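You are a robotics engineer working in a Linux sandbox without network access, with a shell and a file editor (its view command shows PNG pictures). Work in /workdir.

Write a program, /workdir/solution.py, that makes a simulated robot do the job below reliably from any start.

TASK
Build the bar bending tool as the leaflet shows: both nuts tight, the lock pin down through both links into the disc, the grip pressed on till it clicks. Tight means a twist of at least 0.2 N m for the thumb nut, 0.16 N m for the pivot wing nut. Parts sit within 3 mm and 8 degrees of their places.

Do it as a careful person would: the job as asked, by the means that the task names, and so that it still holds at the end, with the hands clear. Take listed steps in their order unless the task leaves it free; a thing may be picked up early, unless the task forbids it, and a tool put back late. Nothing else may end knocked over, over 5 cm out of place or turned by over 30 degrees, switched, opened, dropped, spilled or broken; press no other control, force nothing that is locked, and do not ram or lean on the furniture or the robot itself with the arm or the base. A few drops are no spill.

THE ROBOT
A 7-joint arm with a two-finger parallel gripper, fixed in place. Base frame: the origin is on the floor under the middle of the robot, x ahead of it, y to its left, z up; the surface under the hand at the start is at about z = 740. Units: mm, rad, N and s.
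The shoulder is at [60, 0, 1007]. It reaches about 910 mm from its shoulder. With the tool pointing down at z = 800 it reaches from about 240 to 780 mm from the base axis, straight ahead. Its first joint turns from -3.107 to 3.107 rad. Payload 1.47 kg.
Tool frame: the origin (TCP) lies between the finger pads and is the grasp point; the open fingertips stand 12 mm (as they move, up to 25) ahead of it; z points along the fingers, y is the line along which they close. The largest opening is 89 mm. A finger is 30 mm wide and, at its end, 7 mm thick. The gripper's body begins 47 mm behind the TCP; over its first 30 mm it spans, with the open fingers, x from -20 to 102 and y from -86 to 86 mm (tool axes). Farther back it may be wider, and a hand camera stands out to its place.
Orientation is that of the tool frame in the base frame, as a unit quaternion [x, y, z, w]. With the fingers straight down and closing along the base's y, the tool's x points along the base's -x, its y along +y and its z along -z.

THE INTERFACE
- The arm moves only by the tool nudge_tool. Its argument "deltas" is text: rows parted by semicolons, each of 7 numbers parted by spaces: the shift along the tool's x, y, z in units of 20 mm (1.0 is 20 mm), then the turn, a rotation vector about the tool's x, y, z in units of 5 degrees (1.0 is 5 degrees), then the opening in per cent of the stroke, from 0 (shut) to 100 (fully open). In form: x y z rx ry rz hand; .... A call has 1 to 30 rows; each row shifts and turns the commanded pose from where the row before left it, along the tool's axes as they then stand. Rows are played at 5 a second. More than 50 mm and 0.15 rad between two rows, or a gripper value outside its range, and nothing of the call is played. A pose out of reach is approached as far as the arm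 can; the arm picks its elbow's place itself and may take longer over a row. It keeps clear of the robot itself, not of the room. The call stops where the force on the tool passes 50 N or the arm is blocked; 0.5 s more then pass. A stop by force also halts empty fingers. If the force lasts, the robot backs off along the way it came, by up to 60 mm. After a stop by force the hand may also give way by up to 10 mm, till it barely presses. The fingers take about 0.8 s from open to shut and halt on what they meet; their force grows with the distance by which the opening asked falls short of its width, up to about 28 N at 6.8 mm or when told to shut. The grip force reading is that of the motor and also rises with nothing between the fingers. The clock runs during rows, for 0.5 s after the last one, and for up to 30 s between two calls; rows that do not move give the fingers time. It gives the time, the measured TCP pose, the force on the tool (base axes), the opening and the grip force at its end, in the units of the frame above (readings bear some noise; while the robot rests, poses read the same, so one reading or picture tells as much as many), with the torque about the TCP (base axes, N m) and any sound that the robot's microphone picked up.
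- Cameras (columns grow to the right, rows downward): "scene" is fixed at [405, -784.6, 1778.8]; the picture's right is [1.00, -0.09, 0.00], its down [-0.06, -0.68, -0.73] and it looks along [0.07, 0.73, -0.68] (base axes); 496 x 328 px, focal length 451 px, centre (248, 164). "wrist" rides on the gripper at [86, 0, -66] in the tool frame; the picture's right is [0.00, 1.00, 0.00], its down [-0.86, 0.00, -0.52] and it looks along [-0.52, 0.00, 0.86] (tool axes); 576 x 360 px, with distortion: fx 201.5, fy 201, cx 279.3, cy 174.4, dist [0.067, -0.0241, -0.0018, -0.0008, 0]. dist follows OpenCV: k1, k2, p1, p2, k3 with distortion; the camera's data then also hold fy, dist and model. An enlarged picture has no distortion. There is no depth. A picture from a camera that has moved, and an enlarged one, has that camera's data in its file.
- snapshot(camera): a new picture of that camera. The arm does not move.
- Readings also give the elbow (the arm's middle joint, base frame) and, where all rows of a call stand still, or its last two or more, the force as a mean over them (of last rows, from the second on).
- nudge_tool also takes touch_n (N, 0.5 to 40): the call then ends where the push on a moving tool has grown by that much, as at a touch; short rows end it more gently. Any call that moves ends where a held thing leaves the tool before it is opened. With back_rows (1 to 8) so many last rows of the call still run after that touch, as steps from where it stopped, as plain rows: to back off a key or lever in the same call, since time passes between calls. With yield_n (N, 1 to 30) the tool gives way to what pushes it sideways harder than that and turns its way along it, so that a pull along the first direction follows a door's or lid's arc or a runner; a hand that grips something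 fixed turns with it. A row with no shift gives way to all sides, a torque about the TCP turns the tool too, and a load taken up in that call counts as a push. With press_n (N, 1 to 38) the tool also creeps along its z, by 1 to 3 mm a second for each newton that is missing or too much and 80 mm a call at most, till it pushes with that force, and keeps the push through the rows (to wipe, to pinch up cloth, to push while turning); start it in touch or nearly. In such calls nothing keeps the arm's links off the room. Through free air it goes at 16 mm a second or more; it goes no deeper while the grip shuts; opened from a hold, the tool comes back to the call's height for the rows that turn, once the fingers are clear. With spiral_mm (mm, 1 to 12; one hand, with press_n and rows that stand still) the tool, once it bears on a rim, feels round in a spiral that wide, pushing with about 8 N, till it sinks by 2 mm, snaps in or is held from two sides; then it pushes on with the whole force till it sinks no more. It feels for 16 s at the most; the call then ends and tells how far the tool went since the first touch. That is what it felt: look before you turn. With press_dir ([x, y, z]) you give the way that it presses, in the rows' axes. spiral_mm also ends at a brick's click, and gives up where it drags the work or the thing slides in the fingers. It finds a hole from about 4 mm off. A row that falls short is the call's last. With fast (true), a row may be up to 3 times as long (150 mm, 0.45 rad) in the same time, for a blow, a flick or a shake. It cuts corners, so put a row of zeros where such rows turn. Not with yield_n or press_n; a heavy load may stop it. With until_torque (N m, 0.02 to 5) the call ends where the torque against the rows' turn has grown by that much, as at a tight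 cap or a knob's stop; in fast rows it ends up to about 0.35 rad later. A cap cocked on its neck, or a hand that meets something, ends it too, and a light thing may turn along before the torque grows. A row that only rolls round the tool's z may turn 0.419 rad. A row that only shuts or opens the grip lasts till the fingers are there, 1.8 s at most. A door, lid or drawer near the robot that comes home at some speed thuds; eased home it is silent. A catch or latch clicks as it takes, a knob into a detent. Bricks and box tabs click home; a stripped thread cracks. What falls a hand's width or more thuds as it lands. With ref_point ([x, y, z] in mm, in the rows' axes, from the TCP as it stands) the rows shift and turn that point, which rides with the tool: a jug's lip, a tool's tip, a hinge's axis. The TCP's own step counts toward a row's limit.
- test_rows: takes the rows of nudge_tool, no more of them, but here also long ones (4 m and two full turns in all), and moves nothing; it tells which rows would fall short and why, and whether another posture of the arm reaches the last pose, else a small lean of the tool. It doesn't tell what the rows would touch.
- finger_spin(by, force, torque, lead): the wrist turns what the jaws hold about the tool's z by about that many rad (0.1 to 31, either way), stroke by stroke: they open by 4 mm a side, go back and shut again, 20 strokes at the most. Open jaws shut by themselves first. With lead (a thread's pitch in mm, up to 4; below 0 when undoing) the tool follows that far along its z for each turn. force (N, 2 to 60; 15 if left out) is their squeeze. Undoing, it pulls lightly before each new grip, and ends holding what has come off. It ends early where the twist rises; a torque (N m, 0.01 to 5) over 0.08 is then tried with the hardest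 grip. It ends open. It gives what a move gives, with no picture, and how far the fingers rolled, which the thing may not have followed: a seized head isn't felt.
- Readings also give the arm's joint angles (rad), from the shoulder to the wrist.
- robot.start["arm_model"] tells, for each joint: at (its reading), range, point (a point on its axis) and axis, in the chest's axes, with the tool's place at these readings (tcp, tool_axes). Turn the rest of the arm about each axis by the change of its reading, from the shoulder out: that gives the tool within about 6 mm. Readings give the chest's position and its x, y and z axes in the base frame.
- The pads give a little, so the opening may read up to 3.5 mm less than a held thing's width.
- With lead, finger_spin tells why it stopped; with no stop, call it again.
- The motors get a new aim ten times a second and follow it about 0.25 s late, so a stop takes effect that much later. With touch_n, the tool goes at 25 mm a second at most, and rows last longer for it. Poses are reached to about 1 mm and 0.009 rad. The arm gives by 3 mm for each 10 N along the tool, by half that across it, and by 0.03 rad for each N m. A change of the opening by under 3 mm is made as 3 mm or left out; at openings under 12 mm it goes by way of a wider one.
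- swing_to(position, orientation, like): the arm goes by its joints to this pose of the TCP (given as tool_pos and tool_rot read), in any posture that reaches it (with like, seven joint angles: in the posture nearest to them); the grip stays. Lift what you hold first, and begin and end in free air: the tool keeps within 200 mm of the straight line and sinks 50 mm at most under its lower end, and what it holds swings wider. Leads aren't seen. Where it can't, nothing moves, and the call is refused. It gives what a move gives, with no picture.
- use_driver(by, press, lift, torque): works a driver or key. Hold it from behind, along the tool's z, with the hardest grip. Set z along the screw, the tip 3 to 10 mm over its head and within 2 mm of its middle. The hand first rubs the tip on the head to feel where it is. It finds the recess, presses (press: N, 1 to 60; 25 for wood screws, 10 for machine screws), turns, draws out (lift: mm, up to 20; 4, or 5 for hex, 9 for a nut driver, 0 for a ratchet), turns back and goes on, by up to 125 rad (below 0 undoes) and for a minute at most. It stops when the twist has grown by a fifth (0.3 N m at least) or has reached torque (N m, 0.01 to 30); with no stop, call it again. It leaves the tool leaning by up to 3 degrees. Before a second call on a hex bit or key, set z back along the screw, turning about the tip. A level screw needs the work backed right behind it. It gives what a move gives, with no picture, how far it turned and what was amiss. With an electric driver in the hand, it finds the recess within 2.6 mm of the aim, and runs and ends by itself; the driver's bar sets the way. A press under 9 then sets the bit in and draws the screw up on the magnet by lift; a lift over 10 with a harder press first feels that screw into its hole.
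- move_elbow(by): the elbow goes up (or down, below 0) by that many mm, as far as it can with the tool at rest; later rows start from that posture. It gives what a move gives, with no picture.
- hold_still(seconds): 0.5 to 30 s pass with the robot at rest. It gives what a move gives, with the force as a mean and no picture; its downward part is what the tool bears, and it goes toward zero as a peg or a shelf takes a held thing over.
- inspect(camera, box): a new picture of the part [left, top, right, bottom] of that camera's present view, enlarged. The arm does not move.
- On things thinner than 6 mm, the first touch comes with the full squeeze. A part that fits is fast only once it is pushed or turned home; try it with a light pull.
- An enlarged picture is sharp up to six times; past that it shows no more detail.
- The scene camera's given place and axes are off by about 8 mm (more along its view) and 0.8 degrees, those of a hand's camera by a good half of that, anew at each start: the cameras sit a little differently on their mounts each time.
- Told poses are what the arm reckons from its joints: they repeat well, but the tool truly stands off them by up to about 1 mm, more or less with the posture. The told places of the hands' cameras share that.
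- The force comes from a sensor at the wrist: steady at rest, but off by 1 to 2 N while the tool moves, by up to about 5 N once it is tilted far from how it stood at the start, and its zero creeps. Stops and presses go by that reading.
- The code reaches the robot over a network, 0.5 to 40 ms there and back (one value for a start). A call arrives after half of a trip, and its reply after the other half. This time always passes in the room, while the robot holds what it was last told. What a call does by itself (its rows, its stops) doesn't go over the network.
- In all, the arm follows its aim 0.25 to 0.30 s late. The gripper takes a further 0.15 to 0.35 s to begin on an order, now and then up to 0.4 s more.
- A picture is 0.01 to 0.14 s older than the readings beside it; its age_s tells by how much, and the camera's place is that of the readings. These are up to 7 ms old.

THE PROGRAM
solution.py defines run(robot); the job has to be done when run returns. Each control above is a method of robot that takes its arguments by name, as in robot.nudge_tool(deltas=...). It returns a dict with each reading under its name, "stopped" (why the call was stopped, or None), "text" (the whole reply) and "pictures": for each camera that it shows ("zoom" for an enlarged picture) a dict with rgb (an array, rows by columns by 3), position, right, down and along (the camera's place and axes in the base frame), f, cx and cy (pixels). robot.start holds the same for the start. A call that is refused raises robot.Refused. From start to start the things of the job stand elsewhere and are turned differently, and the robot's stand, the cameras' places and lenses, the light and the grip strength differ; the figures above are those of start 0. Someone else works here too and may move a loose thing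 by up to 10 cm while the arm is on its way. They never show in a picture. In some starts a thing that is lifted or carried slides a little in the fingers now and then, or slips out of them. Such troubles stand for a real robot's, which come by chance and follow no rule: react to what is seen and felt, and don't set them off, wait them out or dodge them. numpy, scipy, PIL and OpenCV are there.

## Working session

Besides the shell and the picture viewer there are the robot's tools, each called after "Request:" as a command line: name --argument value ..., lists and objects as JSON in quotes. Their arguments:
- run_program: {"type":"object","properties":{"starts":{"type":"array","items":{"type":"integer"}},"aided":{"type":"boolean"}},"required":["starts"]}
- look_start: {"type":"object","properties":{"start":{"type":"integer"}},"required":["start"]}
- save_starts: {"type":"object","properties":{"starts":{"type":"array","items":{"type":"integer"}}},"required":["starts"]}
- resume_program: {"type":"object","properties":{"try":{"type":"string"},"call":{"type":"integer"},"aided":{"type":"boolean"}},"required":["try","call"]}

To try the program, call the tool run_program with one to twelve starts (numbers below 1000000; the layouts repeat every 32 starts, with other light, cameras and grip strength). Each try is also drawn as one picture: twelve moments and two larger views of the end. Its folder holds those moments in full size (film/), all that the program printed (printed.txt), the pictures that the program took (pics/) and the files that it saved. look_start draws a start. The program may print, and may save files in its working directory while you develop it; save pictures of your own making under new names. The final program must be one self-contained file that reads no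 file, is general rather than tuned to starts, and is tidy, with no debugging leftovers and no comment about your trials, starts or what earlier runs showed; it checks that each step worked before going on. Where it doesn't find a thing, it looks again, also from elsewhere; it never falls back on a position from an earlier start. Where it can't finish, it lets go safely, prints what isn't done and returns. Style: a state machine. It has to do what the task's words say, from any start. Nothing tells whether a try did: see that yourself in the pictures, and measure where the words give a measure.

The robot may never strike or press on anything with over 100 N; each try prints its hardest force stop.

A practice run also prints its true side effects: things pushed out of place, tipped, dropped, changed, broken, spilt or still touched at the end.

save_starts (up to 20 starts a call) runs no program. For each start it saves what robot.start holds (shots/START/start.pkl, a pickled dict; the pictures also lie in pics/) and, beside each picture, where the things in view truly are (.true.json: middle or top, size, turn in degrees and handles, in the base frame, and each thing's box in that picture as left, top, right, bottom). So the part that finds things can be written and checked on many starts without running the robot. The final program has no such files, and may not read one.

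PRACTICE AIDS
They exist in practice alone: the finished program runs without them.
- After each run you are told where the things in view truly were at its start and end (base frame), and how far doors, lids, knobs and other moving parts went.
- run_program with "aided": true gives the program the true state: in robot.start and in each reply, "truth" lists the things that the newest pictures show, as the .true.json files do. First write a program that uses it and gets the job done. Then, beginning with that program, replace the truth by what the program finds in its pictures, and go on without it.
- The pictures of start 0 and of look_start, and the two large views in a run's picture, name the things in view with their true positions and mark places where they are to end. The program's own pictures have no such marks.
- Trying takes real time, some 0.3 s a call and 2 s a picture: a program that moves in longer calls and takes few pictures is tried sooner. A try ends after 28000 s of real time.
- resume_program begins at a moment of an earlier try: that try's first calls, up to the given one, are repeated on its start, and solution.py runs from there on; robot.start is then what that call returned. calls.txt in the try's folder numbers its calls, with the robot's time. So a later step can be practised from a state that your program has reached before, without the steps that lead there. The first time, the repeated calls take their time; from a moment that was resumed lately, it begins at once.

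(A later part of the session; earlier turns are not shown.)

```bash
cd /workdir && cat src/p3_fit.py src/p4_see.py
```

```text
# ---------------------------------------------------------------- pictures and edge fitting

def sample(image, pixels):
    """Values of the image at pixel places; zero outside it."""
    flat = (pixels - 0.5).astype(np.float32).reshape(len(pixels), -1, 2)
    return cv2.remap(image, flat, None, cv2.INTER_LINEAR).reshape(pixels.shape[:-1] + image.shape[2:])


def camera_pose(picture):
    along = unit(np.asarray(picture["along"], float))
    return frame(picture["position"], unit(np.cross(along, picture["right"])), along)


class View:
    """An undistorted picture with its camera; 'blinds' are things that ride in front of the lens."""

    def __init__(self, picture, correction=np.eye(4), blinds=()):
        self.rgb = np.asarray(picture["rgb"])
        self.pose = camera_pose(picture) @ correction
        self.eye = self.pose[:3, 3]
        self.focal, self.centre = picture["f"], np.array([picture["cx"], picture["cy"]])
        self.size = np.array(self.rgb.shape[1::-1])
        self.blinds = list(blinds)

    def pixels(self, points):
        local = (points - self.eye) @ self.pose[:3, :3]
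        return self.centre + self.focal * local[..., :2] / np.maximum(local[..., 2:], 1.0)

    def rays(self, pixels):
        return (pixels - self.centre) / self.focal @ self.pose[:3, :2].T + self.pose[:3, 2]

    def at_height(self, pixels, z):
        rays = self.rays(pixels)
        return self.eye + rays * (z - self.eye[2]) / np.minimum(rays[..., 2:], -0.02)

    def holds(self, pixels, margin=3):
        return ((pixels > margin) & (pixels < self.size - margin)).all(-1)

    def scale(self, point):
        return self.focal / max((point - self.eye) @ self.pose[:3, 2], 1.0)

    @cached_property
    def slopes(self):
        """Colour gradients along columns and rows, in units of the picture's grain."""
        smooth = cv2.GaussianBlur(self.rgb.astype(np.float32), (0, 0), 1.0)
        across, down = cv2.Sobel(smooth, -1, 1, 0) / 8, cv2.Sobel(smooth, -1, 0, 1) / 8
        grain = 0.5 + 2.0 * np.median(norm(across[::3, ::3]))
        return across / grain, down / grain

    @cached_property
    def ridges(self):
        """How surely each pixel lies on a sharp edge, not on a soft shadow."""
        strength = np.hypot(*map(norm, self.slopes))
        sharp = cv2.morphologyEx(strength, cv2.MORPH_TOPHAT, np.ones((5, 5)))
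        return sharp ** 2 / (sharp ** 2 + 9)

    def edge_strength(self, pixels, normals):
        across, down = (sample(slope, pixels) for slope in self.slopes)
        nx, ny = normals[..., :1], normals[..., 1:]
        return np.maximum(norm(across * nx + down * ny) - norm(across * ny - down * nx), 0)


class Trace:
    """The edges of one thing that one view shows."""

    def __init__(self, view, thing, others):
        points, tangents = contour(thing, view.eye, [*others, *view.blinds])
        seen = view.holds(view.pixels(apply(thing.pose, points)))
        self.view, self.points = view, points[seen]
        self.scale = view.scale(thing.middle)
        way = unit(view.pixels(apply(thing.pose, self.points + 0.01 * tangents[seen])) - self.pixels(thing.pose))
        self.normals = way[:, ::-1] * (1, -1)

    def pixels(self, pose):
        return self.view.pixels(apply(pose, self.points))

    def match(self, pose, reach):
        """Distance in pixels from each point to the picture's edge beside it, and the trust in that edge."""
        if not len(self.points):
            return np.zeros(0), np.zeros(0)
        reach = max(reach * self.scale, 0.9)
        steps = np.arange(-int(2.5 * reach + 2), int(2.5 * reach + 2) + 1)
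        normals = self.normals[:, None]
        strength = self.view.edge_strength(self.pixels(pose)[:, None] + steps[:, None] * normals, normals)
        before, here, after = strength[:, :-2], strength[:, 1:-1], strength[:, 2:]
        offsets = steps[1:-1] + np.clip((after - before) / np.maximum(4 * here - 2 * before - 2 * after, 1e-6), -0.5, 0.5)
        trust = ((here > before) & (here >= after)) * here ** 2 / (here ** 2 + 2) * np.exp(-0.5 * (offsets / reach) ** 2)
        best = np.arange(len(trust)), trust.argmax(1)
        return offsets[best], trust[best]


def adjust(views, thing, poses_for, spread, others=(), reaches=(2.0, 1.0, 0.5, 0.25), fewest=8):
    """Finds the numbers for which poses_for(numbers), one pose a view, lays the thing's edges on the pictures'.

    Returns them with the share of edge points that the pictures bear out, counting at least 'fewest' points."""
    numbers, spread = np.zeros(len(spread)), np.asarray(spread, float)
    for reach in reaches:
        poses = poses_for(numbers)
        traces = [Trace(view, thing.at(pose), others) for view, pose in zip(views, poses)]
        scales = np.concatenate([np.full(len(trace.points), trace.scale) for trace in traces])
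        if len(scales) < max(8, fewest / 2):
            return numbers, 0.0

        def along_normals(poses):
            return np.concatenate([(t.pixels(pose) * t.normals).sum(1) for t, pose in zip(traces, poses)]) / scales

        here = along_normals(poses)
        slope = np.stack([(along_normals(poses_for(numbers + 1e-3 * step)) - here) / 1e-3 for step in np.diag(spread)], 1)
        for _ in range(4):
            offsets, trust = np.concatenate([t.match(pose, reach) for t, pose in zip(traces, poses_for(numbers))], 1)
            weighted = slope.T * trust / (0.6 + reach) ** 2
            numbers = numbers + spread * np.linalg.solve(
                weighted @ slope + np.eye(len(spread)), weighted @ (offsets / scales) - numbers / spread)
    return numbers, float(trust.sum() / max(len(trust), fewest))


def refine(views, thing, spread, others=(), reaches=(2.0, 1.0, 0.5, 0.25), axes=None, fewest=8):
    """Fits a thing's pose; spread is the doubt in three shifts and three turns, in the given axes."""
    axes = shift(thing.middle) if axes is None else axes
    spread = np.asarray(spread, float)
    basis, rest = np.eye(6)[spread > 0], inverse(axes) @ thing.pose

    def poses_for(numbers):
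        change = numbers @ basis
        return [axes @ shift(change[:3]) @ turn(change[3:]) @ rest] * len(views)

    numbers, support = adjust(views, thing, poses_for, spread[spread > 0], others, reaches, fewest)
    return thing.at(poses_for(numbers)[0]), support


def on_the_level(spread, thing):
    return spread, spread, 0, 0, 0, spread / thing.shape.radius


# ---------------------------------------------------------------- colours and blobs

def colour_masks(view):
    """Sorts the pixels by their colour, judged against that of the bench top."""
    logs = np.log(cv2.GaussianBlur(view.rgb.astype(np.float32), (0, 0), 1.2) + 6)
    tones = np.stack([logs[..., 0] - logs[..., 1], logs[..., 1] - logs[..., 2], logs.max(-1)], -1)
    woody = ((tones > (0.05, 0.0, 4.2)) & (tones < (0.45, 0.5, 5.55))).all(-1)
    bench = np.median(tones[woody], 0) if woody.mean() > 0.05 else np.array([0.2, 0.17, 5.2])
    red, yellow, light = np.moveaxis(tones - bench, -1, 0)
    tests = {"red": (red > 0.25) & (yellow < 0.7 * red),
             "brass": (yellow > 0.3) & (red > -0.3),
             "green": (red < -0.42) & (yellow > -0.17),
             "blue": (red < -0.42) & (yellow < -0.17),
             "black": light < -0.85,
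             "steel": (red + yellow < -0.13) | (red < -0.12)}
    masks, free = {}, np.ones(red.shape, bool)
    for name, test in tests.items():
        masks[name], free = test & free, free & ~test
    masks["bench"] = free | masks["steel"] & spread_smoothly(view, free)
    masks["white"] = (red < -0.07) & (light > -0.15) & ~masks["blue"]
    masks["grey"] = (free | masks["steel"]) & (red > -0.32)
    return masks


def disc(radius):
    return cv2.getStructuringElement(cv2.MORPH_ELLIPSE, (2 * round(radius) + 1,) * 2)


def spread_smoothly(view, mask):
    """The wide regions without an edge that belong in good part to the mask; this takes in its glare."""
    smooth = cv2.erode((np.hypot(*map(norm, view.slopes)) < 4).astype(np.uint8), disc(3))
    labels = cv2.connectedComponents(smooth)[1]
    sizes, shared = np.bincount(labels.ravel()), np.bincount(labels.ravel(), mask.ravel())
    return cv2.dilate(smooth * ((shared > 0.15 * sizes) & (sizes > 2000))[labels], disc(5)) > 0


def find_pattern(view, centre, reach, z, pattern, plausible=lambda pose: True):
    """Level poses near the centre at which pattern(x, y), weights for some colours, agrees with the view; the best first."""
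    cell, masks = 4.0, colour_masks(view)
    span, own = np.arange(-reach - 250, reach + 251, cell), np.arange(-248, 249, cell)
    ground = np.stack([*np.meshgrid(span + centre[0], span + centre[1]), np.full((len(span),) * 2, z)], -1)
    plans = {name: sample(mask.astype(np.float32), view.pixels(ground)) for name, mask in masks.items()}
    (x, y), finds = np.meshgrid(own, own), []
    for angle in np.arange(0, 360, 4) * DEG:
        weights = pattern(x * np.cos(angle) + y * np.sin(angle), y * np.cos(angle) - x * np.sin(angle))
        score = sum(cv2.matchTemplate(plans[name], weight.astype(np.float32), cv2.TM_CCORR) / weight[weight > 0].sum()
                    for name, weight in weights.items()) / len(weights)
        row, column = np.add(np.unravel_index(score.argmax(), score.shape), len(own) // 2)
        finds.append((score.max(), shift(*ground[row, column, :2], TABLE_Z) @ turn(angle * Z)))
    scores = np.array([score * plausible(pose) for score, pose in finds])
    peaks = scores >= np.max([np.roll(scores, steps) for steps in range(-4, 5)], 0)
    return [finds[k][1] for k in np.argsort(-scores) if peaks[k] and scores[k] > max(0.2, 0.6 * scores.max())][:4]


def base_pattern(x, y):
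    disc, plate, around = np.hypot(x, y) < 75, (abs(x - 52) < 137) & (abs(y) < 78), (abs(x - 52) < 165) & (abs(y) < 105)
    return {"blue": 1.5 * disc - 0.5 * around, "brass": 1.5 * (plate & ~disc) - 0.5 * around}


def leaflet_pattern(x, y):
    sheet, around = (abs(x) < 212) & (abs(y - 20) < 20), (abs(x) < 245) & (abs(y + 10) < 30)
    return {"white": 1.0 * sheet - (around & ~sheet), "bench": 1.0 * (around & ~sheet) - sheet}


def rack_pattern(x, y):
    return {"black": 2.0 * ((abs(x) < 124) & (abs(y) < 20)) - ((abs(x) < 144) & (abs(y) < 40))}


def silhouette(view, things, grow=0.0):
    mask = np.zeros(view.rgb.shape[:2], np.uint8)
    for thing in things:
        for prism in thing.shape.solids:
            points = apply(thing.pose, prism.hull)
            points = points[(points - view.eye) @ view.pose[:3, 2] > 10]
            if len(points):
                cv2.fillConvexPoly(mask, cv2.convexHull(view.pixels(points).astype(np.int32)), 1)
    return cv2.dilate(mask, disc(grow)).astype(bool)


class Blob:
    """A patch of a picture that no known thing explains."""

    def __init__(self, view, mask, masks, hidden):
        self.view, self.mask = view, mask
        self.pixels = np.argwhere(mask)[:, ::-1] + 0.5
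        ground = view.at_height(self.pixels, TABLE_Z + 15)
        axes = np.linalg.eigh(np.cov(ground.T))[1]
        low, high = (ground @ axes).min(0), (ground @ axes).max(0)
        self.middle, self.size, self.heading = axes @ (low + high) / 2, np.sort((high - low)[1:]), heading(axes[:, 2])
        self.ground = ground
        self.mark = Thing("unknown thing", Shape(block("black", *self.size[::-1], 0, 30)),
                          shift(*self.middle[:2], TABLE_Z) @ turn(self.heading * Z))
        self.colours = {name for name in ("red", "brass", "green") if masks[name][mask].mean() > 0.17} or {"steel", "black"}
        self.whole = view.holds(self.pixels).all() and not (mask & hidden).any()

    def share_under(self, things):
        return silhouette(self.view, things, 2.5 * self.view.scale(self.middle))[self.mask].mean()


def blobs_in(view, masks, odd, scale):
    """The patches of a mask that lie on the bench top and could be parts, the largest first."""
    top = cv2.morphologyEx(masks["bench"].astype(np.uint8), cv2.MORPH_OPEN, disc(8 * scale))
    if not top.any():
        return []
    cv2.fillConvexPoly(top, cv2.convexHull(cv2.findNonZero(top)), 1)
    odd = cv2.erode(top, disc(3 * scale)) & odd & ~silhouette(view, view.blinds, 8)
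    odd = cv2.morphologyEx(cv2.morphologyEx(odd, cv2.MORPH_OPEN, disc(1.2 * scale)), cv2.MORPH_CLOSE, disc(2 * scale))
    count, labels = cv2.connectedComponents(cv2.dilate(odd, disc(2.5 * scale)))
    patches = sorted(((labels == k) & (odd > 0) for k in range(1, count)), key=np.sum, reverse=True)
    hidden = silhouette(view, view.blinds, 11)
    blobs = [Blob(view, patch, masks, hidden) for patch in patches if patch.sum() > 50 * scale ** 2]
    return [blob for blob in blobs if 7 < blob.size[0] < 130 and blob.size[1] < 230]


def find_blobs(view, known):
    """The patches beside the known things that have not the bench top's colour."""
    masks, scale = colour_masks(view), view.scale(view.at_height(view.size / 2, TABLE_Z))
    return blobs_in(view, masks, ~masks["bench"] & ~silhouette(view, known, 4 * scale), scale)


def guesses(blob, kind):
    """Poses in which a part of this kind, resting on the bench top, might show as the blob; each with its chance."""
    for rank, rest in enumerate(kind.rests):
        length, width, height = np.ptp(apply(rest, kind.shape.skeleton), axis=0)
        plan, standing = np.sort([length, width]), abs(rest[2, 2]) > 0.99
        shares = np.array([[0.55], [0.95]]) if plan[1] < 100 else np.array([[0.2], [0.55]])
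        low, high = blob.view.at_height(blob.view.pixels(blob.middle), TABLE_Z + shares * height)
        smear = 2.5 * norm((high - low)[:2])
        if (blob.size > 1.15 * plan + smear + 6).any() or (blob.size < 0.75 * plan - 14).any():
            continue
        chance = 0.85 if rank or kind is STOP_PIN else 1.0
        if standing and not kind.folds:
            angles = [0.0]
        elif plan[1] < 45:
            angles = np.arange(0, 360 / (kind.folds if standing else 1 + kind.flips), 22.5) * DEG
        else:
            angles = blob.heading + (width > length) * np.pi / 2 + np.add.outer((0, np.pi), np.arange(-18, 19, 9) / plan[1])
        for angle, centre in product(np.ravel(angles), (low, high) if smear > 8 else ((low + high) / 2,)):
            yield chance, Thing(kind.name, kind.shape, shift(*centre[:2], TABLE_Z) @ turn(angle * Z) @ rest)


def edge_lines(view, thing, others, width):
    """A mask of the thing's visible edges, drawn that many mm wide."""
    trace, lines = Trace(view, thing, others), np.zeros(view.rgb.shape[:2], np.uint8)
    half = 0.65 * thing.shape.spacing * trace.scale * trace.normals[:, None, ::-1] * ((1, -1), (-1, 1))
    cv2.polylines(lines, (trace.pixels(thing.pose)[:, None] + half).astype(np.int32), False, 1, round(3 + width * trace.scale))
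    return lines.astype(bool)


def edges_explained(view, part, others):
    """The share of the picture's sharp edges on the part that are edges of the part."""
    weights = view.ridges * silhouette(view, [part], 3 * view.scale(part.middle))
    return weights[edge_lines(view, part, others, 0.6)].sum() / (weights.sum() + 1)


def likeliest(rivals, views, others):
    """Of parts with their chances, the one that the views bear out best."""
    fitted = []
    for chance, part in rivals:
        part, support = refine(views, part, on_the_level(2, part), others, (2, 1.2, 0.6, 0.35))
        part.score = chance * np.sqrt(support * np.mean([edges_explained(view, part, others) for view in views]))
        fitted.append((chance, part))
    best = max((part for _, part in fitted), key=lambda part: part.score)
    dbg('  ' * (len(views) == 1) + 'seen', best.middle.round(), [f'{p.name}/{p.pose[2, 2]:.0f}/{heading(p.pose[:3, 2]) / DEG:.0f} {p.score:.2f}' for _, p in sorted(fitted, key=lambda p: -p[1].score)[:4]])
    return replace(best, views=tuple(views), rivals=tuple(fitted))


def identify(blob, close_view, kinds, others):
    """The part that explains the blob best, with its score; None if no kind comes into question."""
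    rough, distinct = [], []
    for chance, part in (guess for kind in kinds if kind.colour in blob.colours for guess in guesses(blob, kind)):
        part, support = refine([blob.view], part, on_the_level(6, part), others, (4, 2, 1))
        rough.append((chance * blob.share_under([part]) ** 2, support, part))
    for chance, _, part in sorted(rough, key=lambda trial: -trial[0] * trial[1]):
        if not any(part.name == other.name and norm(part.skeleton - other.skeleton).max() < 3 for _, other in distinct):
            distinct.append((chance, part))
    return replace(likeliest(distinct[:6], [close_view], others), blob=blob) if distinct else None


# ---------------------------------------------------------------- parts that have fallen on other things

class Relief:
    """The heights of the things round a point, one to the millimetre."""
    TIPS = np.array([UPRIGHT] + [turn(angle * DEG * level(way * 45 * DEG)) for angle in (1.5, 4.5) for way in range(8)])

    def __init__(self, things, point):
        self.corner, self.map = point[:2] - 250, np.full((500, 500), TABLE_Z, np.float32)
        hulls = [apply(thing.pose, prism.hull) for thing in things if thing.shape is not LEAFLET for prism in thing.shape.solids]
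        for hull in sorted(hulls, key=lambda hull: hull[:, 2].max()):
            cv2.fillConvexPoly(self.map, cv2.convexHull((hull[:, :2] - self.corner).astype(np.int32)), hull[:, 2].max())

    def heights(self, points):
        cells = np.clip(points[..., :2] - self.corner, 0, 499).astype(int)
        return self.map[cells[..., 1], cells[..., 0]]

    def settled(self, part):
        """The part let down on what is under it, and tipped for as long as its middle sinks."""
        points, pose = part.shape.skeleton, shift(-part.middle) @ part.pose
        for _ in range(15):
            trials = self.TIPS @ pose
            placed = points @ trials[:, :3, :3].transpose(0, 2, 1) + trials[:, None, :3, 3]
            heights = (self.heights(placed + part.middle) - placed[..., 2]).max(1)
            best = heights.argmin() if heights.min() < heights[0] - 0.15 else 0
            pose = trials[best]
            if not best:
                break
        return part.at(shift(*part.middle[:2], heights[best]) @ pose)


def find_strays(view, known, kind):
    """The patches, on the known things too, whose colour or edges might be those of a fallen part of this kind."""
    masks, scale = colour_masks(view), view.scale(view.at_height(view.size / 2, TABLE_Z))
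    prisms = [(replace(prism, colour=prism.colour or "steel"), thing.pose) for thing in known for prism in thing.shape.prisms]
    solids = [Thing(prism.colour, Shape(prism), pose) for prism, pose in prisms]
    painted = np.full(view.rgb.shape[:2], "bench", "U6")
    for solid in sorted(solids, key=lambda solid: apply(solid.pose, solid.shape.solids[0].hull)[:, 2].max()):
        painted[silhouette(view, [solid])] = solid.name

    def clear_of(*colours):
        return cv2.dilate(np.isin(painted, ("white", "steel", *colours)).astype(np.uint8), disc(2.5 * scale)) == 0

    odd = masks[kind.colour] & clear_of(kind.colour, *{"brass": ["yellow"], "steel": ["blue", "black"]}.get(kind.colour, []))
    if kind.colour == "steel":
        odd = odd & ~masks["bench"] | masks["grey"] & clear_of("bench", "black")
    if kind.colour in ("steel", "brass"):
        edges = (view.ridges > 0.5) & clear_of() & ~silhouette(view, view.blinds, 8)
        for thing in known:
            edges &= ~edge_lines(view, thing, [other for other in known if other is not thing], 2.5)
        odd = cv2.morphologyEx((odd | edges).astype(np.uint8), cv2.MORPH_CLOSE, disc(4 * scale))
    return blobs_in(view, masks, cv2.morphologyEx(odd.astype(np.uint8), cv2.MORPH_OPEN, disc(3.2 * scale)), scale)


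def tumbles(blob, kind, relief):
    """Poses in which a fallen part of this kind would cover the blob best."""
    view, centre, trials = blob.view, blob.view.pixels(blob.middle), []
    grounds = {ground for ground in TABLE_Z + np.array([0, 8, 20, 32, 46, 64])
               if (relief.heights(view.at_height(blob.pixels, ground + 8)) > ground - 5).mean() > 0.05}
    for rest, ground in product(kind.rests, grounds):
        folds = kind.folds if abs(rest[2, 2]) > 0.99 else 1 + kind.flips
        for angle in np.arange(0, 2 * np.pi / folds, 7 / kind.shape.radius) if folds else [0.0]:
            part = Thing(kind.name, kind.shape, raised(turn(angle * Z) @ rest, ground))
            height = part.middle[2]
            outline = silhouette(view, [part.at(shift(view.at_height(centre, height) - part.middle) @ part.pose)])
            x, y, width, depth = cv2.boundingRect(np.r_[np.argwhere(outline)[:, ::-1], [centre]].astype(np.int32))
            overlap = cv2.filter2D(blob.mask.astype(np.float32), -1, outline[y:y + depth, x:x + width].astype(np.float32),
                                   anchor=(int(centre[0]) - x, int(centre[1]) - y), borderType=cv2.BORDER_CONSTANT)
            stride = int(4 * view.scale(blob.middle)) + 1
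            overlap = overlap[::stride, ::stride] / np.sqrt(outline.sum())
            for cell in np.argwhere(overlap > 0.85 * overlap.max()):
                trials.append((overlap[tuple(cell)], part, view.at_height(stride * cell[::-1] + 0.5, height)))
    trials.sort(key=lambda trial: -trial[0])
    return [relief.settled(part.at(shift(place - part.middle) @ part.pose)) for _, part, place in trials[:400]]


def make_out(blob, views, kind, others):
    """The pose, in any lie and at any height, in which the views bear out a part of this kind best."""
    def support(part):
        return np.concatenate([Trace(view, part, ()).match(part.pose, 2)[1] for view in views] + [np.zeros(10)]).mean()

    fits, bodies = [(part, support(part)) for part in tumbles(blob, kind, Relief(others, blob.middle))], Bodies(others)
    fewest = 0.7 * sum(len(contour(fits[0][0], view.eye)[0]) for view in views)
    for keep, spread, reaches in ((40, 3, (3, 2, 1)), (8, 2, (2, 1.2, 0.6, 0.35))):
        doubt, best = np.repeat([spread, spread / 30], 3), sorted(fits, key=lambda fit: -fit[1])[:keep]
        fits = [refine(views, part, doubt, others, reaches, fewest=fewest) for part, _ in best]
        fits = [(part, score + 0.05 * min(bodies.distance(part.skeleton).min() + 2, 0)) for part, score in fits]
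    part, score = max(fits, key=lambda fit: fit[1])
    dbg('made out', kind.name, score, part.middle, part.pose[2, :3])
    return replace(part, score=score, blob=blob, views=tuple(views), rivals=((1.0, part),))
```

```bash
cd /workdir && cat src/p5_arm.py src/p6_bench.py
```

```text
# ---------------------------------------------------------------- clearance and paths

class Setback(Exception):
    """A step did not go as meant."""


class Room:
    """What stands in the way of the hand and of what it holds."""

    def __init__(self, things):
        self.things = list(things)
        self.middles = np.reshape([thing.middle for thing in self.things], (-1, 3))
        self.radii = np.array([thing.shape.radius for thing in self.things])
        self.bodies = [Bodies([thing]) for thing in self.things]
        self.skeletons = [thing.skeleton for thing in self.things]
        self.tall = Bodies([thing for thing in self.things if thing.shape in (LEAFLET, WALL)])

    def gap(self, mover, enough=25.0):
        """The mover's distance from the nearest thing, counted up to 'enough'."""
        body, points, gap = Bodies([mover]), mover.skeleton, enough
        for k in np.flatnonzero(body.distance(self.middles) < self.radii + enough):
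            skeleton = self.skeletons[k]
            near = ((points > skeleton.min(0) - gap) & (points < skeleton.max(0) + gap)).all(1)
            if near.any() or skeleton[:, 2].max() > points[:, 2].min() - gap:
                gap = min(self.bodies[k].distance(points[near]).min(initial=gap), body.distance(skeleton).min())
            if gap < 0:
                break
        return gap

    def hand_gap(self, pose, width, enough=25.0):
        _, wrist, forearm = posture(pose)
        if self.tall.distance(wrist - np.outer((0, 80, 160, 240), forearm)).min() < 80:
            return -1.0
        hand = Thing("hand", hand_shape(round(width)), pose)
        return min(self.gap(hand, enough), self.tall.distance(hand.skeleton).min() - 4)

    def passable(self, poses, width, held=None, margin=10.0):
        return all(self.hand_gap(pose, width, margin) >= margin
                   and (held is None or self.gap(held.at(pose @ held.pose), margin) >= margin) for pose in poses)

    def route(self, start, end, width, held=None):
        """Tool poses from start to end: up, across as low and straight as is clear, and down."""
        def waypoint(pose, rise, pull):
            twist, tilt = twist_and_tilt(pose)
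            spare = np.clip(norm((pose[:3, 3] - SHOULDER)[:2]) - 430, -pull, pull)
            rise = max(min(start[2, 3], end[2, 3]) + rise - pose[2, 3], 0)
            point = pose[:3, 3] + rise * Z - spare * level(azimuth(pose[:3, 3]))
            return [raised(pose, rise)] + [tool_pose(point, np.clip(twist, -2.1, 2.1), tilt * (1 - pull / 300))] * (pull > 0)

        detours = sorted(product((0, 20, 40, 70, 110, 180, 280), (0, 120, 300), (0, 120, 300)), key=lambda d: 3 * d[0] + d[1] + d[2])
        for margin, (rise, pull_start, pull_end) in product((10.0, 1.5), detours):
            corners = waypoint(start, rise, pull_start) + waypoint(end, rise, pull_end)[::-1]
            across = np.array([pose for a, b in zip(corners, corners[1:]) for pose in glide(a, b, 10 + margin)])
            if posture(across)[0][3:].all() and self.passable([*across[::-4], corners[0], *across], width, held, margin):
                corners = [start, *corners, end]
                return [pose for a, b in zip(corners, corners[1:]) if not np.allclose(a, b) for pose in (*glide(a, b), b)]
        raise Setback("there is no clear way for the hand")


def glide(start, end, stride=32.0):
    """Poses along a straight line, the wrist turning the way that its range allows."""
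    (twist0, tilt0), (twist1, tilt1) = twist_and_tilt(start), twist_and_tilt(end)
    way, spin = end[:3, 3] - start[:3, 3], twist1 - twist0 + wrap(azimuth(end[:3, 3]) - azimuth(start[:3, 3]))
    count = int(max(norm(way) / stride, (abs(spin) + norm(tilt1 - tilt0)) / 0.13)) + 1
    upright = turn((twist0 + azimuth(start[:3, 3])) * Z) @ FLIP
    return [shift(start[:3, 3] + share * way) @ turn(tilt0 + share * (tilt1 - tilt0)) @ turn(share * spin * Z) @ upright
            for share in np.arange(1, count + 1) / count]


def line(start, end, stride, swing=0.1):
    """Poses along a straight line, turning the short way."""
    way, rotvec = end[:3, 3] - start[:3, 3], rotvec_of(inverse(start) @ end)
    count = int(max(norm(way) / stride, norm(rotvec) / swing)) + 1
    return [shift(share * way) @ start @ turn(share * rotvec) for share in np.arange(1, count + 1) / count]


# ---------------------------------------------------------------- the arm and its camera

class Arm:
    """Keeps track of the commanded pose, as the robot takes only steps from it."""

    def __init__(self, robot):
        self.robot = robot
        self.lens = robot.start["pictures"]["wrist"]
        self.correction, self.clicked = np.eye(4), False
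        self.note(robot.start)
        self.aim, self.opening = self.pose, self.width

    def note(self, reply):
        self.reply = reply
        self.pose = shift(reply["tool_pos"]) @ turn(Rotation.from_quat(reply["tool_rot"]).as_rotvec())
        self.force, self.torque = np.array(reply["contact_force"]), np.array(reply["ft_torque"])
        self.width, self.last_joint = reply["width"], reply["joint angles"][6]
        self.give = self.pose[:3, :3] @ (self.force @ self.pose[:3, :3] * (0.15, 0.15, 0.3))
        self.clicked |= any(sound in str(reply.get("heard")) for sound in ("click", "snap"))

    def play(self, poses, **options):
        """Runs through the poses; gives the reason if the robot stopped on the way."""
        for first in range(0, len(poses), 30):
            path, rows = [self.aim, *poses[first:first + 30]], []
            for last, pose in zip(path, path[1:]):
                step = inverse(last) @ pose
                row = *step[:3, 3] / 20, *rotvec_of(step) / (5 * DEG), np.clip(100 * self.opening / FULL_OPENING, 0, 100)
                rows.append(" ".join(f"{number:.5f}" for number in row))
            self.note(self.robot.nudge_tool(deltas="; ".join(rows), **options))
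            self.aim = path[-1]
            stopped = self.reply["stopped"] or "out of reach" * ("out of reach" in self.reply["text"])
            if stopped:
                passed = [pose for a, b in zip(path, path[1:]) for pose in line(a, b, 0.3, 0.005)]
                self.aim = min(passed, key=lambda pose: norm(((pose - self.pose) * (50, 50, 50, 1)).ravel()))
            self.reckon()
            if stopped:
                return stopped.split(";")[0]
        return None

    def reckon(self):
        """Draws the aim toward the measured pose: a little within the arm's play, and wholly beyond it."""
        slip, skew = (self.pose - self.aim)[:3, 3] - self.give, rotvec_of(inverse(self.aim) @ self.pose)
        self.aim = shift(slip * np.where(abs(slip) > 1.7, 1, 0.2)) @ self.aim @ turn(skew * np.where(abs(skew) > 0.02, 1, 0.2))

    def move(self, pose, stride=20.0, rest=0, **options):
        return self.play(line(self.aim, pose, stride) + [pose] * rest, **options)

    def roll(self, angle, swing, sink=0.0, **options):
        shares = np.linspace(0, 1, int(abs(angle) / swing) + 2)[1:]
        return self.play([self.aim @ shift(share * sink * Z) @ turn(share * angle * Z) for share in shares], **options)

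    def press(self, force, rows=4, way=np.zeros(3), **options):
        """Pushes straight down with that force, at rest or going along a level way."""
        self.play([shift(way * (k + 1) / rows) @ self.aim for k in range(rows)], press_n=force, press_dir=list(-self.aim[2, :3]), **options)
        self.aim = shift(-self.give) @ self.pose

    def lower(self, pose, touch, slow_at=()):
        """Sinks to the pose or to a touch of that force; slowly at the end and round the given heights."""
        height, poses = self.aim[2, 3] - pose[2, 3], []
        while height > 0:
            careful = height < 6 or any(-3 < pose[2, 3] + height - z < 6 for z in slow_at)
            height = max(height - (1.2 if careful else 3.5), 0)
            poses.append(raised(pose, height))
        return self.play(poses, touch_n=touch)

    def wait(self, rows=2):
        self.play([self.aim] * rows)

    def set_opening(self, width):
        self.opening = width
        self.wait(1)

    def rise(self, height):
        """Goes straight up; gives the reason if something holds the hand back."""
        return self.move(raised(self.aim, height), 10, rest=1)

    def travel(self, pose, room, held=None):
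        stopped = self.play(room.route(self.aim, pose, max(self.width, self.opening), held) + [pose])
        if not stopped and abs(np.sin(self.reply["joint angles"][1]) * np.sin(self.reply["joint angles"][2])) > 0.35:
            self.note(self.robot.move_elbow(by=150))
            self.aim = self.pose
        if not stopped and norm(self.pose[:3, 3] - pose[:3, 3]) > 3:
            stopped = self.move(pose, 5, rest=1)
        if stopped or norm(self.pose[:3, 3] - pose[:3, 3]) > 8:
            raise Setback(f"the hand did not get to its place ({stopped or 'out of reach'})")

    def picture(self, box=None):
        rows, columns = self.lens["rgb"].shape[:2]
        reply = self.robot.inspect(camera="wrist", box=box or [0, 0, columns, rows])
        fingers = Thing("fingers", hand_shape(round(self.width), False), self.pose)
        return View(reply["pictures"]["zoom"], self.correction, [fingers])

    def look_at(self, points, margin=8.0):
        """A picture enlarged on the points, with that many mm round them."""
        local = apply(inverse(self.pose @ CAMERA_MOUNT @ self.correction), np.reshape(points, (-1, 3)))
        flat = np.concatenate([local[:, :2] - margin, local[:, :2] + margin]) / np.tile(np.maximum(local[:, 2:], 20), (2, 1))
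        square = np.minimum((flat ** 2).sum(1, keepdims=True), 2)
        bent = flat * (1 + self.lens["dist"][0] * square + self.lens["dist"][1] * square ** 2)
        full = np.array(self.lens["rgb"].shape[1::-1])
        pixels = np.clip(bent * self.lens["f"] + (self.lens["cx"], self.lens["cy"]), 0, full)
        size = full * max((np.ptp(pixels, axis=0) / full).max(), 1 / 6)
        corner = np.clip((pixels.min(0) + pixels.max(0) - size) / 2, 0, full - size)
        return self.picture([int(number) for number in (*corner, *corner + size)])

    def go_and_see(self, point, room, distance, slant=np.zeros(3)):
        """Brings the camera over the point, as nearly along Z + slant as reach and room allow; False if they do not."""
        outward, options, self.opening = level(azimuth(point)), [], 0
        twist_now = twist_and_tilt(self.aim)[0]
        for twist, lean, sight in product(np.arange(-120, 121, 30) * DEG, (0, 0.25, 0.5), (0.1, 0.25, 0.45)):
            pose = tool_pose(point, twist, lean * np.cross(outward, Z))
            back = pose[:3, :3] @ (np.sin(sight), 0, -np.cos(sight))
            pose[:3, 3] += distance * back - pose[:3, :3] @ CAMERA_MOUNT[:3, 3]
            options.append((norm(back - unit(Z + slant)) + 0.08 * abs(twist - twist_now) + 1.2 * abs(sight - max(0.25, min(norm(slant), 0.45))), pose))
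        for _, pose in sorted(options, key=lambda option: option[0]):
            if pose[2, 3] > TABLE_Z + 110 and posture(pose)[0] and room.hand_gap(pose, self.opening) >= 20:
                self.travel(pose, room)
                return True
        return False


# ---------------------------------------------------------------- what is known of the bench

BORNE_OUT = 0.42
SURVEY_SPOTS = ((-360, 90), (-360, -90), (-360, -260), (-120, -260), (-120, -90),
                (130, -90), (130, -260), (380, -260), (380, -90), (380, 90))
CALIBRATION_POSES = (((0, 0, 220), 0), ((-40, 45, 150), 0), ((-40, -45, 150), 0), ((0, 0, 160), 2.1), ((0, 0, 160), -2.1))


class Bench:
    """The things on the bench top, as the hand's camera last saw them."""

    def __init__(self, arm):
        self.arm = arm
        self.base = self.rack = self.leaflet = None
        self.loose, self.strange, self.places = [], [], []
        self.built, self.lever = 0, 0.0

    @property
    def assembly(self):
        return [self.base] + [Thing(step.kind.name, step.kind.shape, self.seat(step)) for step in STEPS[:self.built]]

    @property
    def things(self):
        wall = self.leaflet and Thing("wall", WALL, self.leaflet.pose)
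        return [thing for thing in (*self.assembly, self.rack, self.leaflet, wall, *self.loose) if thing]

    def seat(self, step):
        return self.base.pose @ turn(step.on_lever * self.lever * Z) @ shift(step.seat)

    def room(self, without=None):
        return Room(thing for thing in self.things if thing is not without)

    def neighbours(self, thing, without=()):
        return [other for other in self.things if other not in (thing, *without) and other.shape is not WALL
                and norm(other.middle - thing.middle) < other.shape.radius + thing.shape.radius + 40]

    def free_spots(self, without=None):
        """A few roomy places within easy reach, each midway between two where parts have lain."""
        spots = np.array([(a + b) / 2 for a, b in combinations(self.places, 2)])
        clearance = Bodies(self.room(without).things + self.strange).distance(spots + 5 * Z)
        chosen = []
        for spot in spots[np.argsort(abs(norm((spots - SHOULDER)[:, :2]) - 520) / 6 - np.minimum(clearance, 110))]:
            if len(chosen) < 4 and all(norm(spot - other) > 60 for other in chosen):
                chosen.append(spot)
        return chosen

    def locate(self, name, shape, pattern, height, near, reach, plausible=lambda pose: True):
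        """Finds a large thing in the camera's whole view."""
        view = self.arm.picture()
        poses = find_pattern(view, near, reach, TABLE_Z + height, pattern, plausible)
        starts = [Thing(name, shape, pose @ shift(along, 0, 0)) for along, pose in product(range(-60, 61, 15), poses)]
        thing, support = max((refine([view], start, on_the_level(10, start), reaches=(8, 5, 3, 2), fewest=60) for start in starts),
                             key=lambda fit: fit[1], default=(None, 0))
        dbg('locate', name, len(starts) // 9, support)
        if support < 0.5:
            raise Setback(f"the {name} was not found")
        return thing

    def find_fixtures(self, near, aside):
        """Finds the leaflet, which stands behind the base, and the rack of stop pins."""
        def behind_base(pose):
            x, y, _ = apply(inverse(pose), near)
            return abs(x) < 260 and -320 < y < 0 and pose[:3, 1] @ level(azimuth(pose[:3, 3])) > 0.6

        self.arm.travel(tool_pose(near + aside + 310 * Z, 0, 0.5 * np.cross(level(azimuth(near)), Z)), self.room())
        self.leaflet = self.locate("leaflet", LEAFLET, leaflet_pattern, 0, near, 400, behind_base)
        self.rack = self.locate("rack", RACK, rack_pattern, 14, near, 550)

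    def find_base(self, near):
        self.arm.go_and_see(near, self.room(), 340)
        self.base = self.locate("base", BASE, base_pattern, 16, near, 150)

    def look_over_base(self):
        """Measures the base and its lever anew, wherever they have got to."""
        self.arm.go_and_see(self.base.middle, self.room(), 260)
        view = self.arm.look_at(self.base.skeleton, 15)
        if not self.refit([view], self.base.middle):
            self.find_base(self.base.pose[:3, 3])
            view = self.arm.look_at(self.base.skeleton, 15)
            self.base = refine([view], self.base, on_the_level(5, self.base), self.assembly[1:], (4, 2, 1, 0.5))[0]
            self.refit([view], self.base.middle)

    def calibrate(self):
        """Finds how the camera truly sits on the hand, from several views of the base."""
        arm, base, views = self.arm, self.base, []
        pivot = base.pose[:3, 3]
        for offset, twist in CALIBRATION_POSES:
            arm.travel(tool_pose(pivot + apply(turn(azimuth(pivot) * Z), offset), twist), self.room())
            views.append(arm.look_at(pivot + [85 * Z, *(75 * level(angle) + 24 * Z for angle in range(7))]))

        def unpack(numbers):
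            return shift(numbers[:3]) @ turn(numbers[3:6]), shift(*numbers[6:8], 0) @ base.pose @ turn(numbers[8] * Z)

        def poses_for(numbers):
            correction, pose = unpack(numbers)
            return [view.pose @ inverse(view.pose @ correction) @ pose for view in views]

        numbers, support = adjust(views, base, poses_for, (5, 5, 6, 0.01, 0.01, 0.01, 8, 8, 0.08),
                                  reaches=(6, 4, 2, 1, 0.5, 0.25, 0.25))
        dbg('calibrate', support, numbers[:3], numbers[3:6] / DEG)
        if support < 0.5:
            raise Setback("the views of the base do not agree")
        correction, base.pose = unpack(numbers)
        arm.correction = arm.correction @ correction

    def refit(self, views, near, held=()):
        """Brings the base and its lever up to date round a point; False if the views do not bear the base out."""
        base, support = refine(views, self.base, (2, 2, 0, 0, 0, 0.005), [*held, *self.assembly[1:]], axes=shift(near))
        dbg('base', support, (base.pose - self.base.pose)[:2, 3], rotvec_of(inverse(self.base.pose) @ base.pose)[2] / DEG)
        if support < BORNE_OUT:
            return False
        self.base = base
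        pivot, parts = base.pose @ turn(self.lever * Z), self.assembly
        swinging = [part for part, step in zip(parts[1:], STEPS) if step.on_lever]
        lever = Shape(*(replace(prism, place=inverse(pivot) @ part.pose @ prism.place)
                        for part in swinging for prism in part.shape.prisms))
        others = [*held, *(part for part in parts if part not in swinging)]
        for swing in sorted(np.arange(-60, 61, 3) * DEG, key=abs)[:3 if held else None] if swinging else ():
            seen, support = refine(views, Thing("lever", lever, pivot @ turn(swing * Z)), (0.2, 0.2, 0, 0, 0, 0.02),
                                   others, (1.5, 1, 0.5, 0.25), base.pose, 150)
            dbg('lever', swing / DEG, support, heading((inverse(base.pose) @ seen.pose)[:, 0]) / DEG, [len(Trace(v, seen, others).points) for v in views])
            if support > 0.53:
                self.lever = heading((inverse(base.pose) @ seen.pose)[:, 0])
                break
        return True

    def parts_of(self, kind):
        return [part for part in self.loose if part.name == kind.name]

    def surplus(self, kind):
        """How many more such parts are known than the remaining steps need."""
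        return len(self.parts_of(kind)) - sum(step.kind.name == kind.name for step in STEPS[self.built:])

    def doubtful(self):
        """The parts that were seen least surely, those of which there are too many first."""
        ranked = sorted(self.loose, key=lambda part: part.score - (self.surplus(part) > 0))
        return [part for part in ranked[:4] if part.score < 0.6 or self.surplus(part) > 0]

    def survey(self, slant=np.zeros(3)):
        """Goes over the whole bench top; yields after each look."""
        for x, y in SURVEY_SPOTS:
            yield self.visit(apply(self.leaflet.pose, (x, y, 0)), 340, slant)
        for thing in self.strange[:8]:
            if thing in self.strange:
                yield self.visit(thing.middle, 300, slant)

    def search_near(self, kind, point, slant):
        """Looks for a part round a point; yields after each look."""
        yield self.visit(point, 380, slant)
        yield self.hunt(kind, point, slant)
        if Bodies([self.base]).distance(point[None])[0] < 120:
            yield self.hunt(kind, self.base.middle, slant)
        self.strange.sort(key=lambda thing: norm(thing.middle - point))
        for thing in self.strange[:3] + self.doubtful():
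            self.loose = [part for part in self.loose if part is not thing]
            yield self.visit(thing.middle, 280, slant)
            yield self.hunt(kind, thing.middle, slant)

    def visit(self, point, distance, slant=np.zeros(3)):
        if self.arm.go_and_see(point, self.room(), distance, slant):
            self.scan(point)

    def hunt(self, kind, point, slant):
        """Looks round a point for a part that has fallen on or against something."""
        if not self.arm.go_and_see(point, self.room(), 280, slant):
            return
        doubtful, view, finds = self.doubtful(), self.arm.look_at(point, 140), []
        known = [thing for thing in self.things if thing not in doubtful]
        for blob in [blob for blob in find_strays(view, known, kind) if self.within_bounds(blob.middle)][:5]:
            close_view = self.arm.look_at(view.at_height(blob.pixels, TABLE_Z + 30), 15 + max(kind.shape.radius - blob.size[1] / 2, 0) * 2)
            finds.append(make_out(blob, [close_view], kind, self.neighbours(blob.mark, doubtful)))
        for part in sorted(finds, key=lambda part: -part.score)[:2]:
            if part.score > BORNE_OUT and self.surplus(kind) < 0:
                self.examine(part)

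    def look_from_aside(self, part, side):
        """Brings the camera to that side of the part, or to the nearest from which little of it is hidden."""
        def share_in_sight(slant):
            eye = part.middle + 250 * unit(Z + slant)
            return min(len(contour(part, eye, self.neighbours(part))[0]) / len(contour(part, eye)[0]), 0.8)

        slants = sorted((0.6 * level(heading(side) + angle) for angle in (0, 1, -1, 2, -2)), key=share_in_sight, reverse=True)
        any(self.arm.go_and_see(part.middle, self.room(), 250, slant) for slant in slants)

    def examine(self, part):
        """Takes a second look at a part, from another side; gives what it proves to be, or None."""
        first, kind = part.views[0], KINDS[part.name]
        side = level(heading(part.pose[:, 2]) if abs(part.pose[2, 2]) < 0.5 else azimuth(part.middle))
        self.look_from_aside(part, -side * np.sign(side @ (first.eye - part.middle)))
        self.loose = [other for other in self.loose if other is not part]
        clashing = [other for other in self.loose if Room([other]).gap(part) < -3]
        views, others = [first, self.arm.look_at(part.skeleton, 15)], self.neighbours(part, clashing)
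        seen = replace(likeliest(part.rivals, views, others), blob=part.blob)
        seen.score = min(seen.score, 1.2 * refine(views[1:], seen, on_the_level(0.5, seen), others, (0.6, 0.35))[1])
        if part.blob and (seen.score < 0.52 or len(part.rivals) == 1):
            seen = make_out(part.blob, views, kind, others)
        dbg('second', seen.score)
        if seen.score < max([BORNE_OUT] + [other.score for other in clashing]):
            return None
        self.loose = [other for other in self.loose if other not in clashing] + [seen]
        return seen

    def within_bounds(self, point):
        x, y, _ = apply(inverse(self.leaflet.pose), point)
        return -620 < x < 640 and -420 < y < 200

    def scan(self, point):
        """Brings what is known of the surroundings of a point up to date."""
        view = self.arm.look_at(point, 0.42 * norm((self.arm.pose @ CAMERA_MOUNT)[:3, 3] - point))
        covered = silhouette(view, [*view.blinds, self.leaflet], 8).astype(np.uint8)

        def share_in_sight(thing):
            pixels = view.pixels(thing.skeleton)
            return (view.holds(pixels, 5) & (sample(covered, pixels) == 0)).mean()

        self.strange = [thing for thing in self.strange if share_in_sight(thing) < 1]
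        if share_in_sight(self.rack) > 0.6:
            self.rack, support = refine([view], self.rack, on_the_level(5, self.rack), self.neighbours(self.rack), (5, 3, 1.5, 0.8))
            dbg('rack', support)
        for part in [part for part in self.loose if share_in_sight(part) > 0.9]:
            seen, support = refine([view], part, on_the_level(2, part), self.neighbours(part), (2, 1))
            dbg('  still', part.name, support, norm(seen.middle - part.middle))
            if support < 0.25 or norm(seen.middle - part.middle) > 3:
                self.loose.remove(part)
        for hole in RACK.prisms[1:]:
            pin = Thing(STOP_PIN.name, STOP_PIN.shape, self.rack.pose @ hole.place @ shift(-hole.half * Z))
            if share_in_sight(pin) == 1 and all(norm(part.middle - pin.middle) > 15 for part in self.loose):
                pin, score = refine([view], pin, on_the_level(1, pin), self.neighbours(pin), (1.5, 0.8))
                dbg('  pin', hole.place[0, 3], score)
                if score > 0.4:
                    pin = likeliest([(1.0, pin)], [self.arm.look_at(pin.skeleton, 15)], self.neighbours(pin))
                    self.loose += [pin] * int(pin.score > 0.45)
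        kinds = {step.kind for step in STEPS[self.built:]}
        for blob in find_blobs(view, self.things):
            if not self.within_bounds(blob.middle) or blob.share_under(self.loose) > 0.5:
                continue
            part = blob.whole and identify(blob, self.arm.look_at(blob.ground, 22), kinds, self.neighbours(blob.mark))
            if part and part.score > 0.36:
                self.loose.append(part)
                self.places.append(np.r_[part.middle[:2], TABLE_Z])
            else:
                self.strange.append(blob.mark)
        bodies = Bodies(self.loose)
        self.strange = [thing for thing in self.strange if bodies.distance(thing.middle[None])[0] > 15]
```

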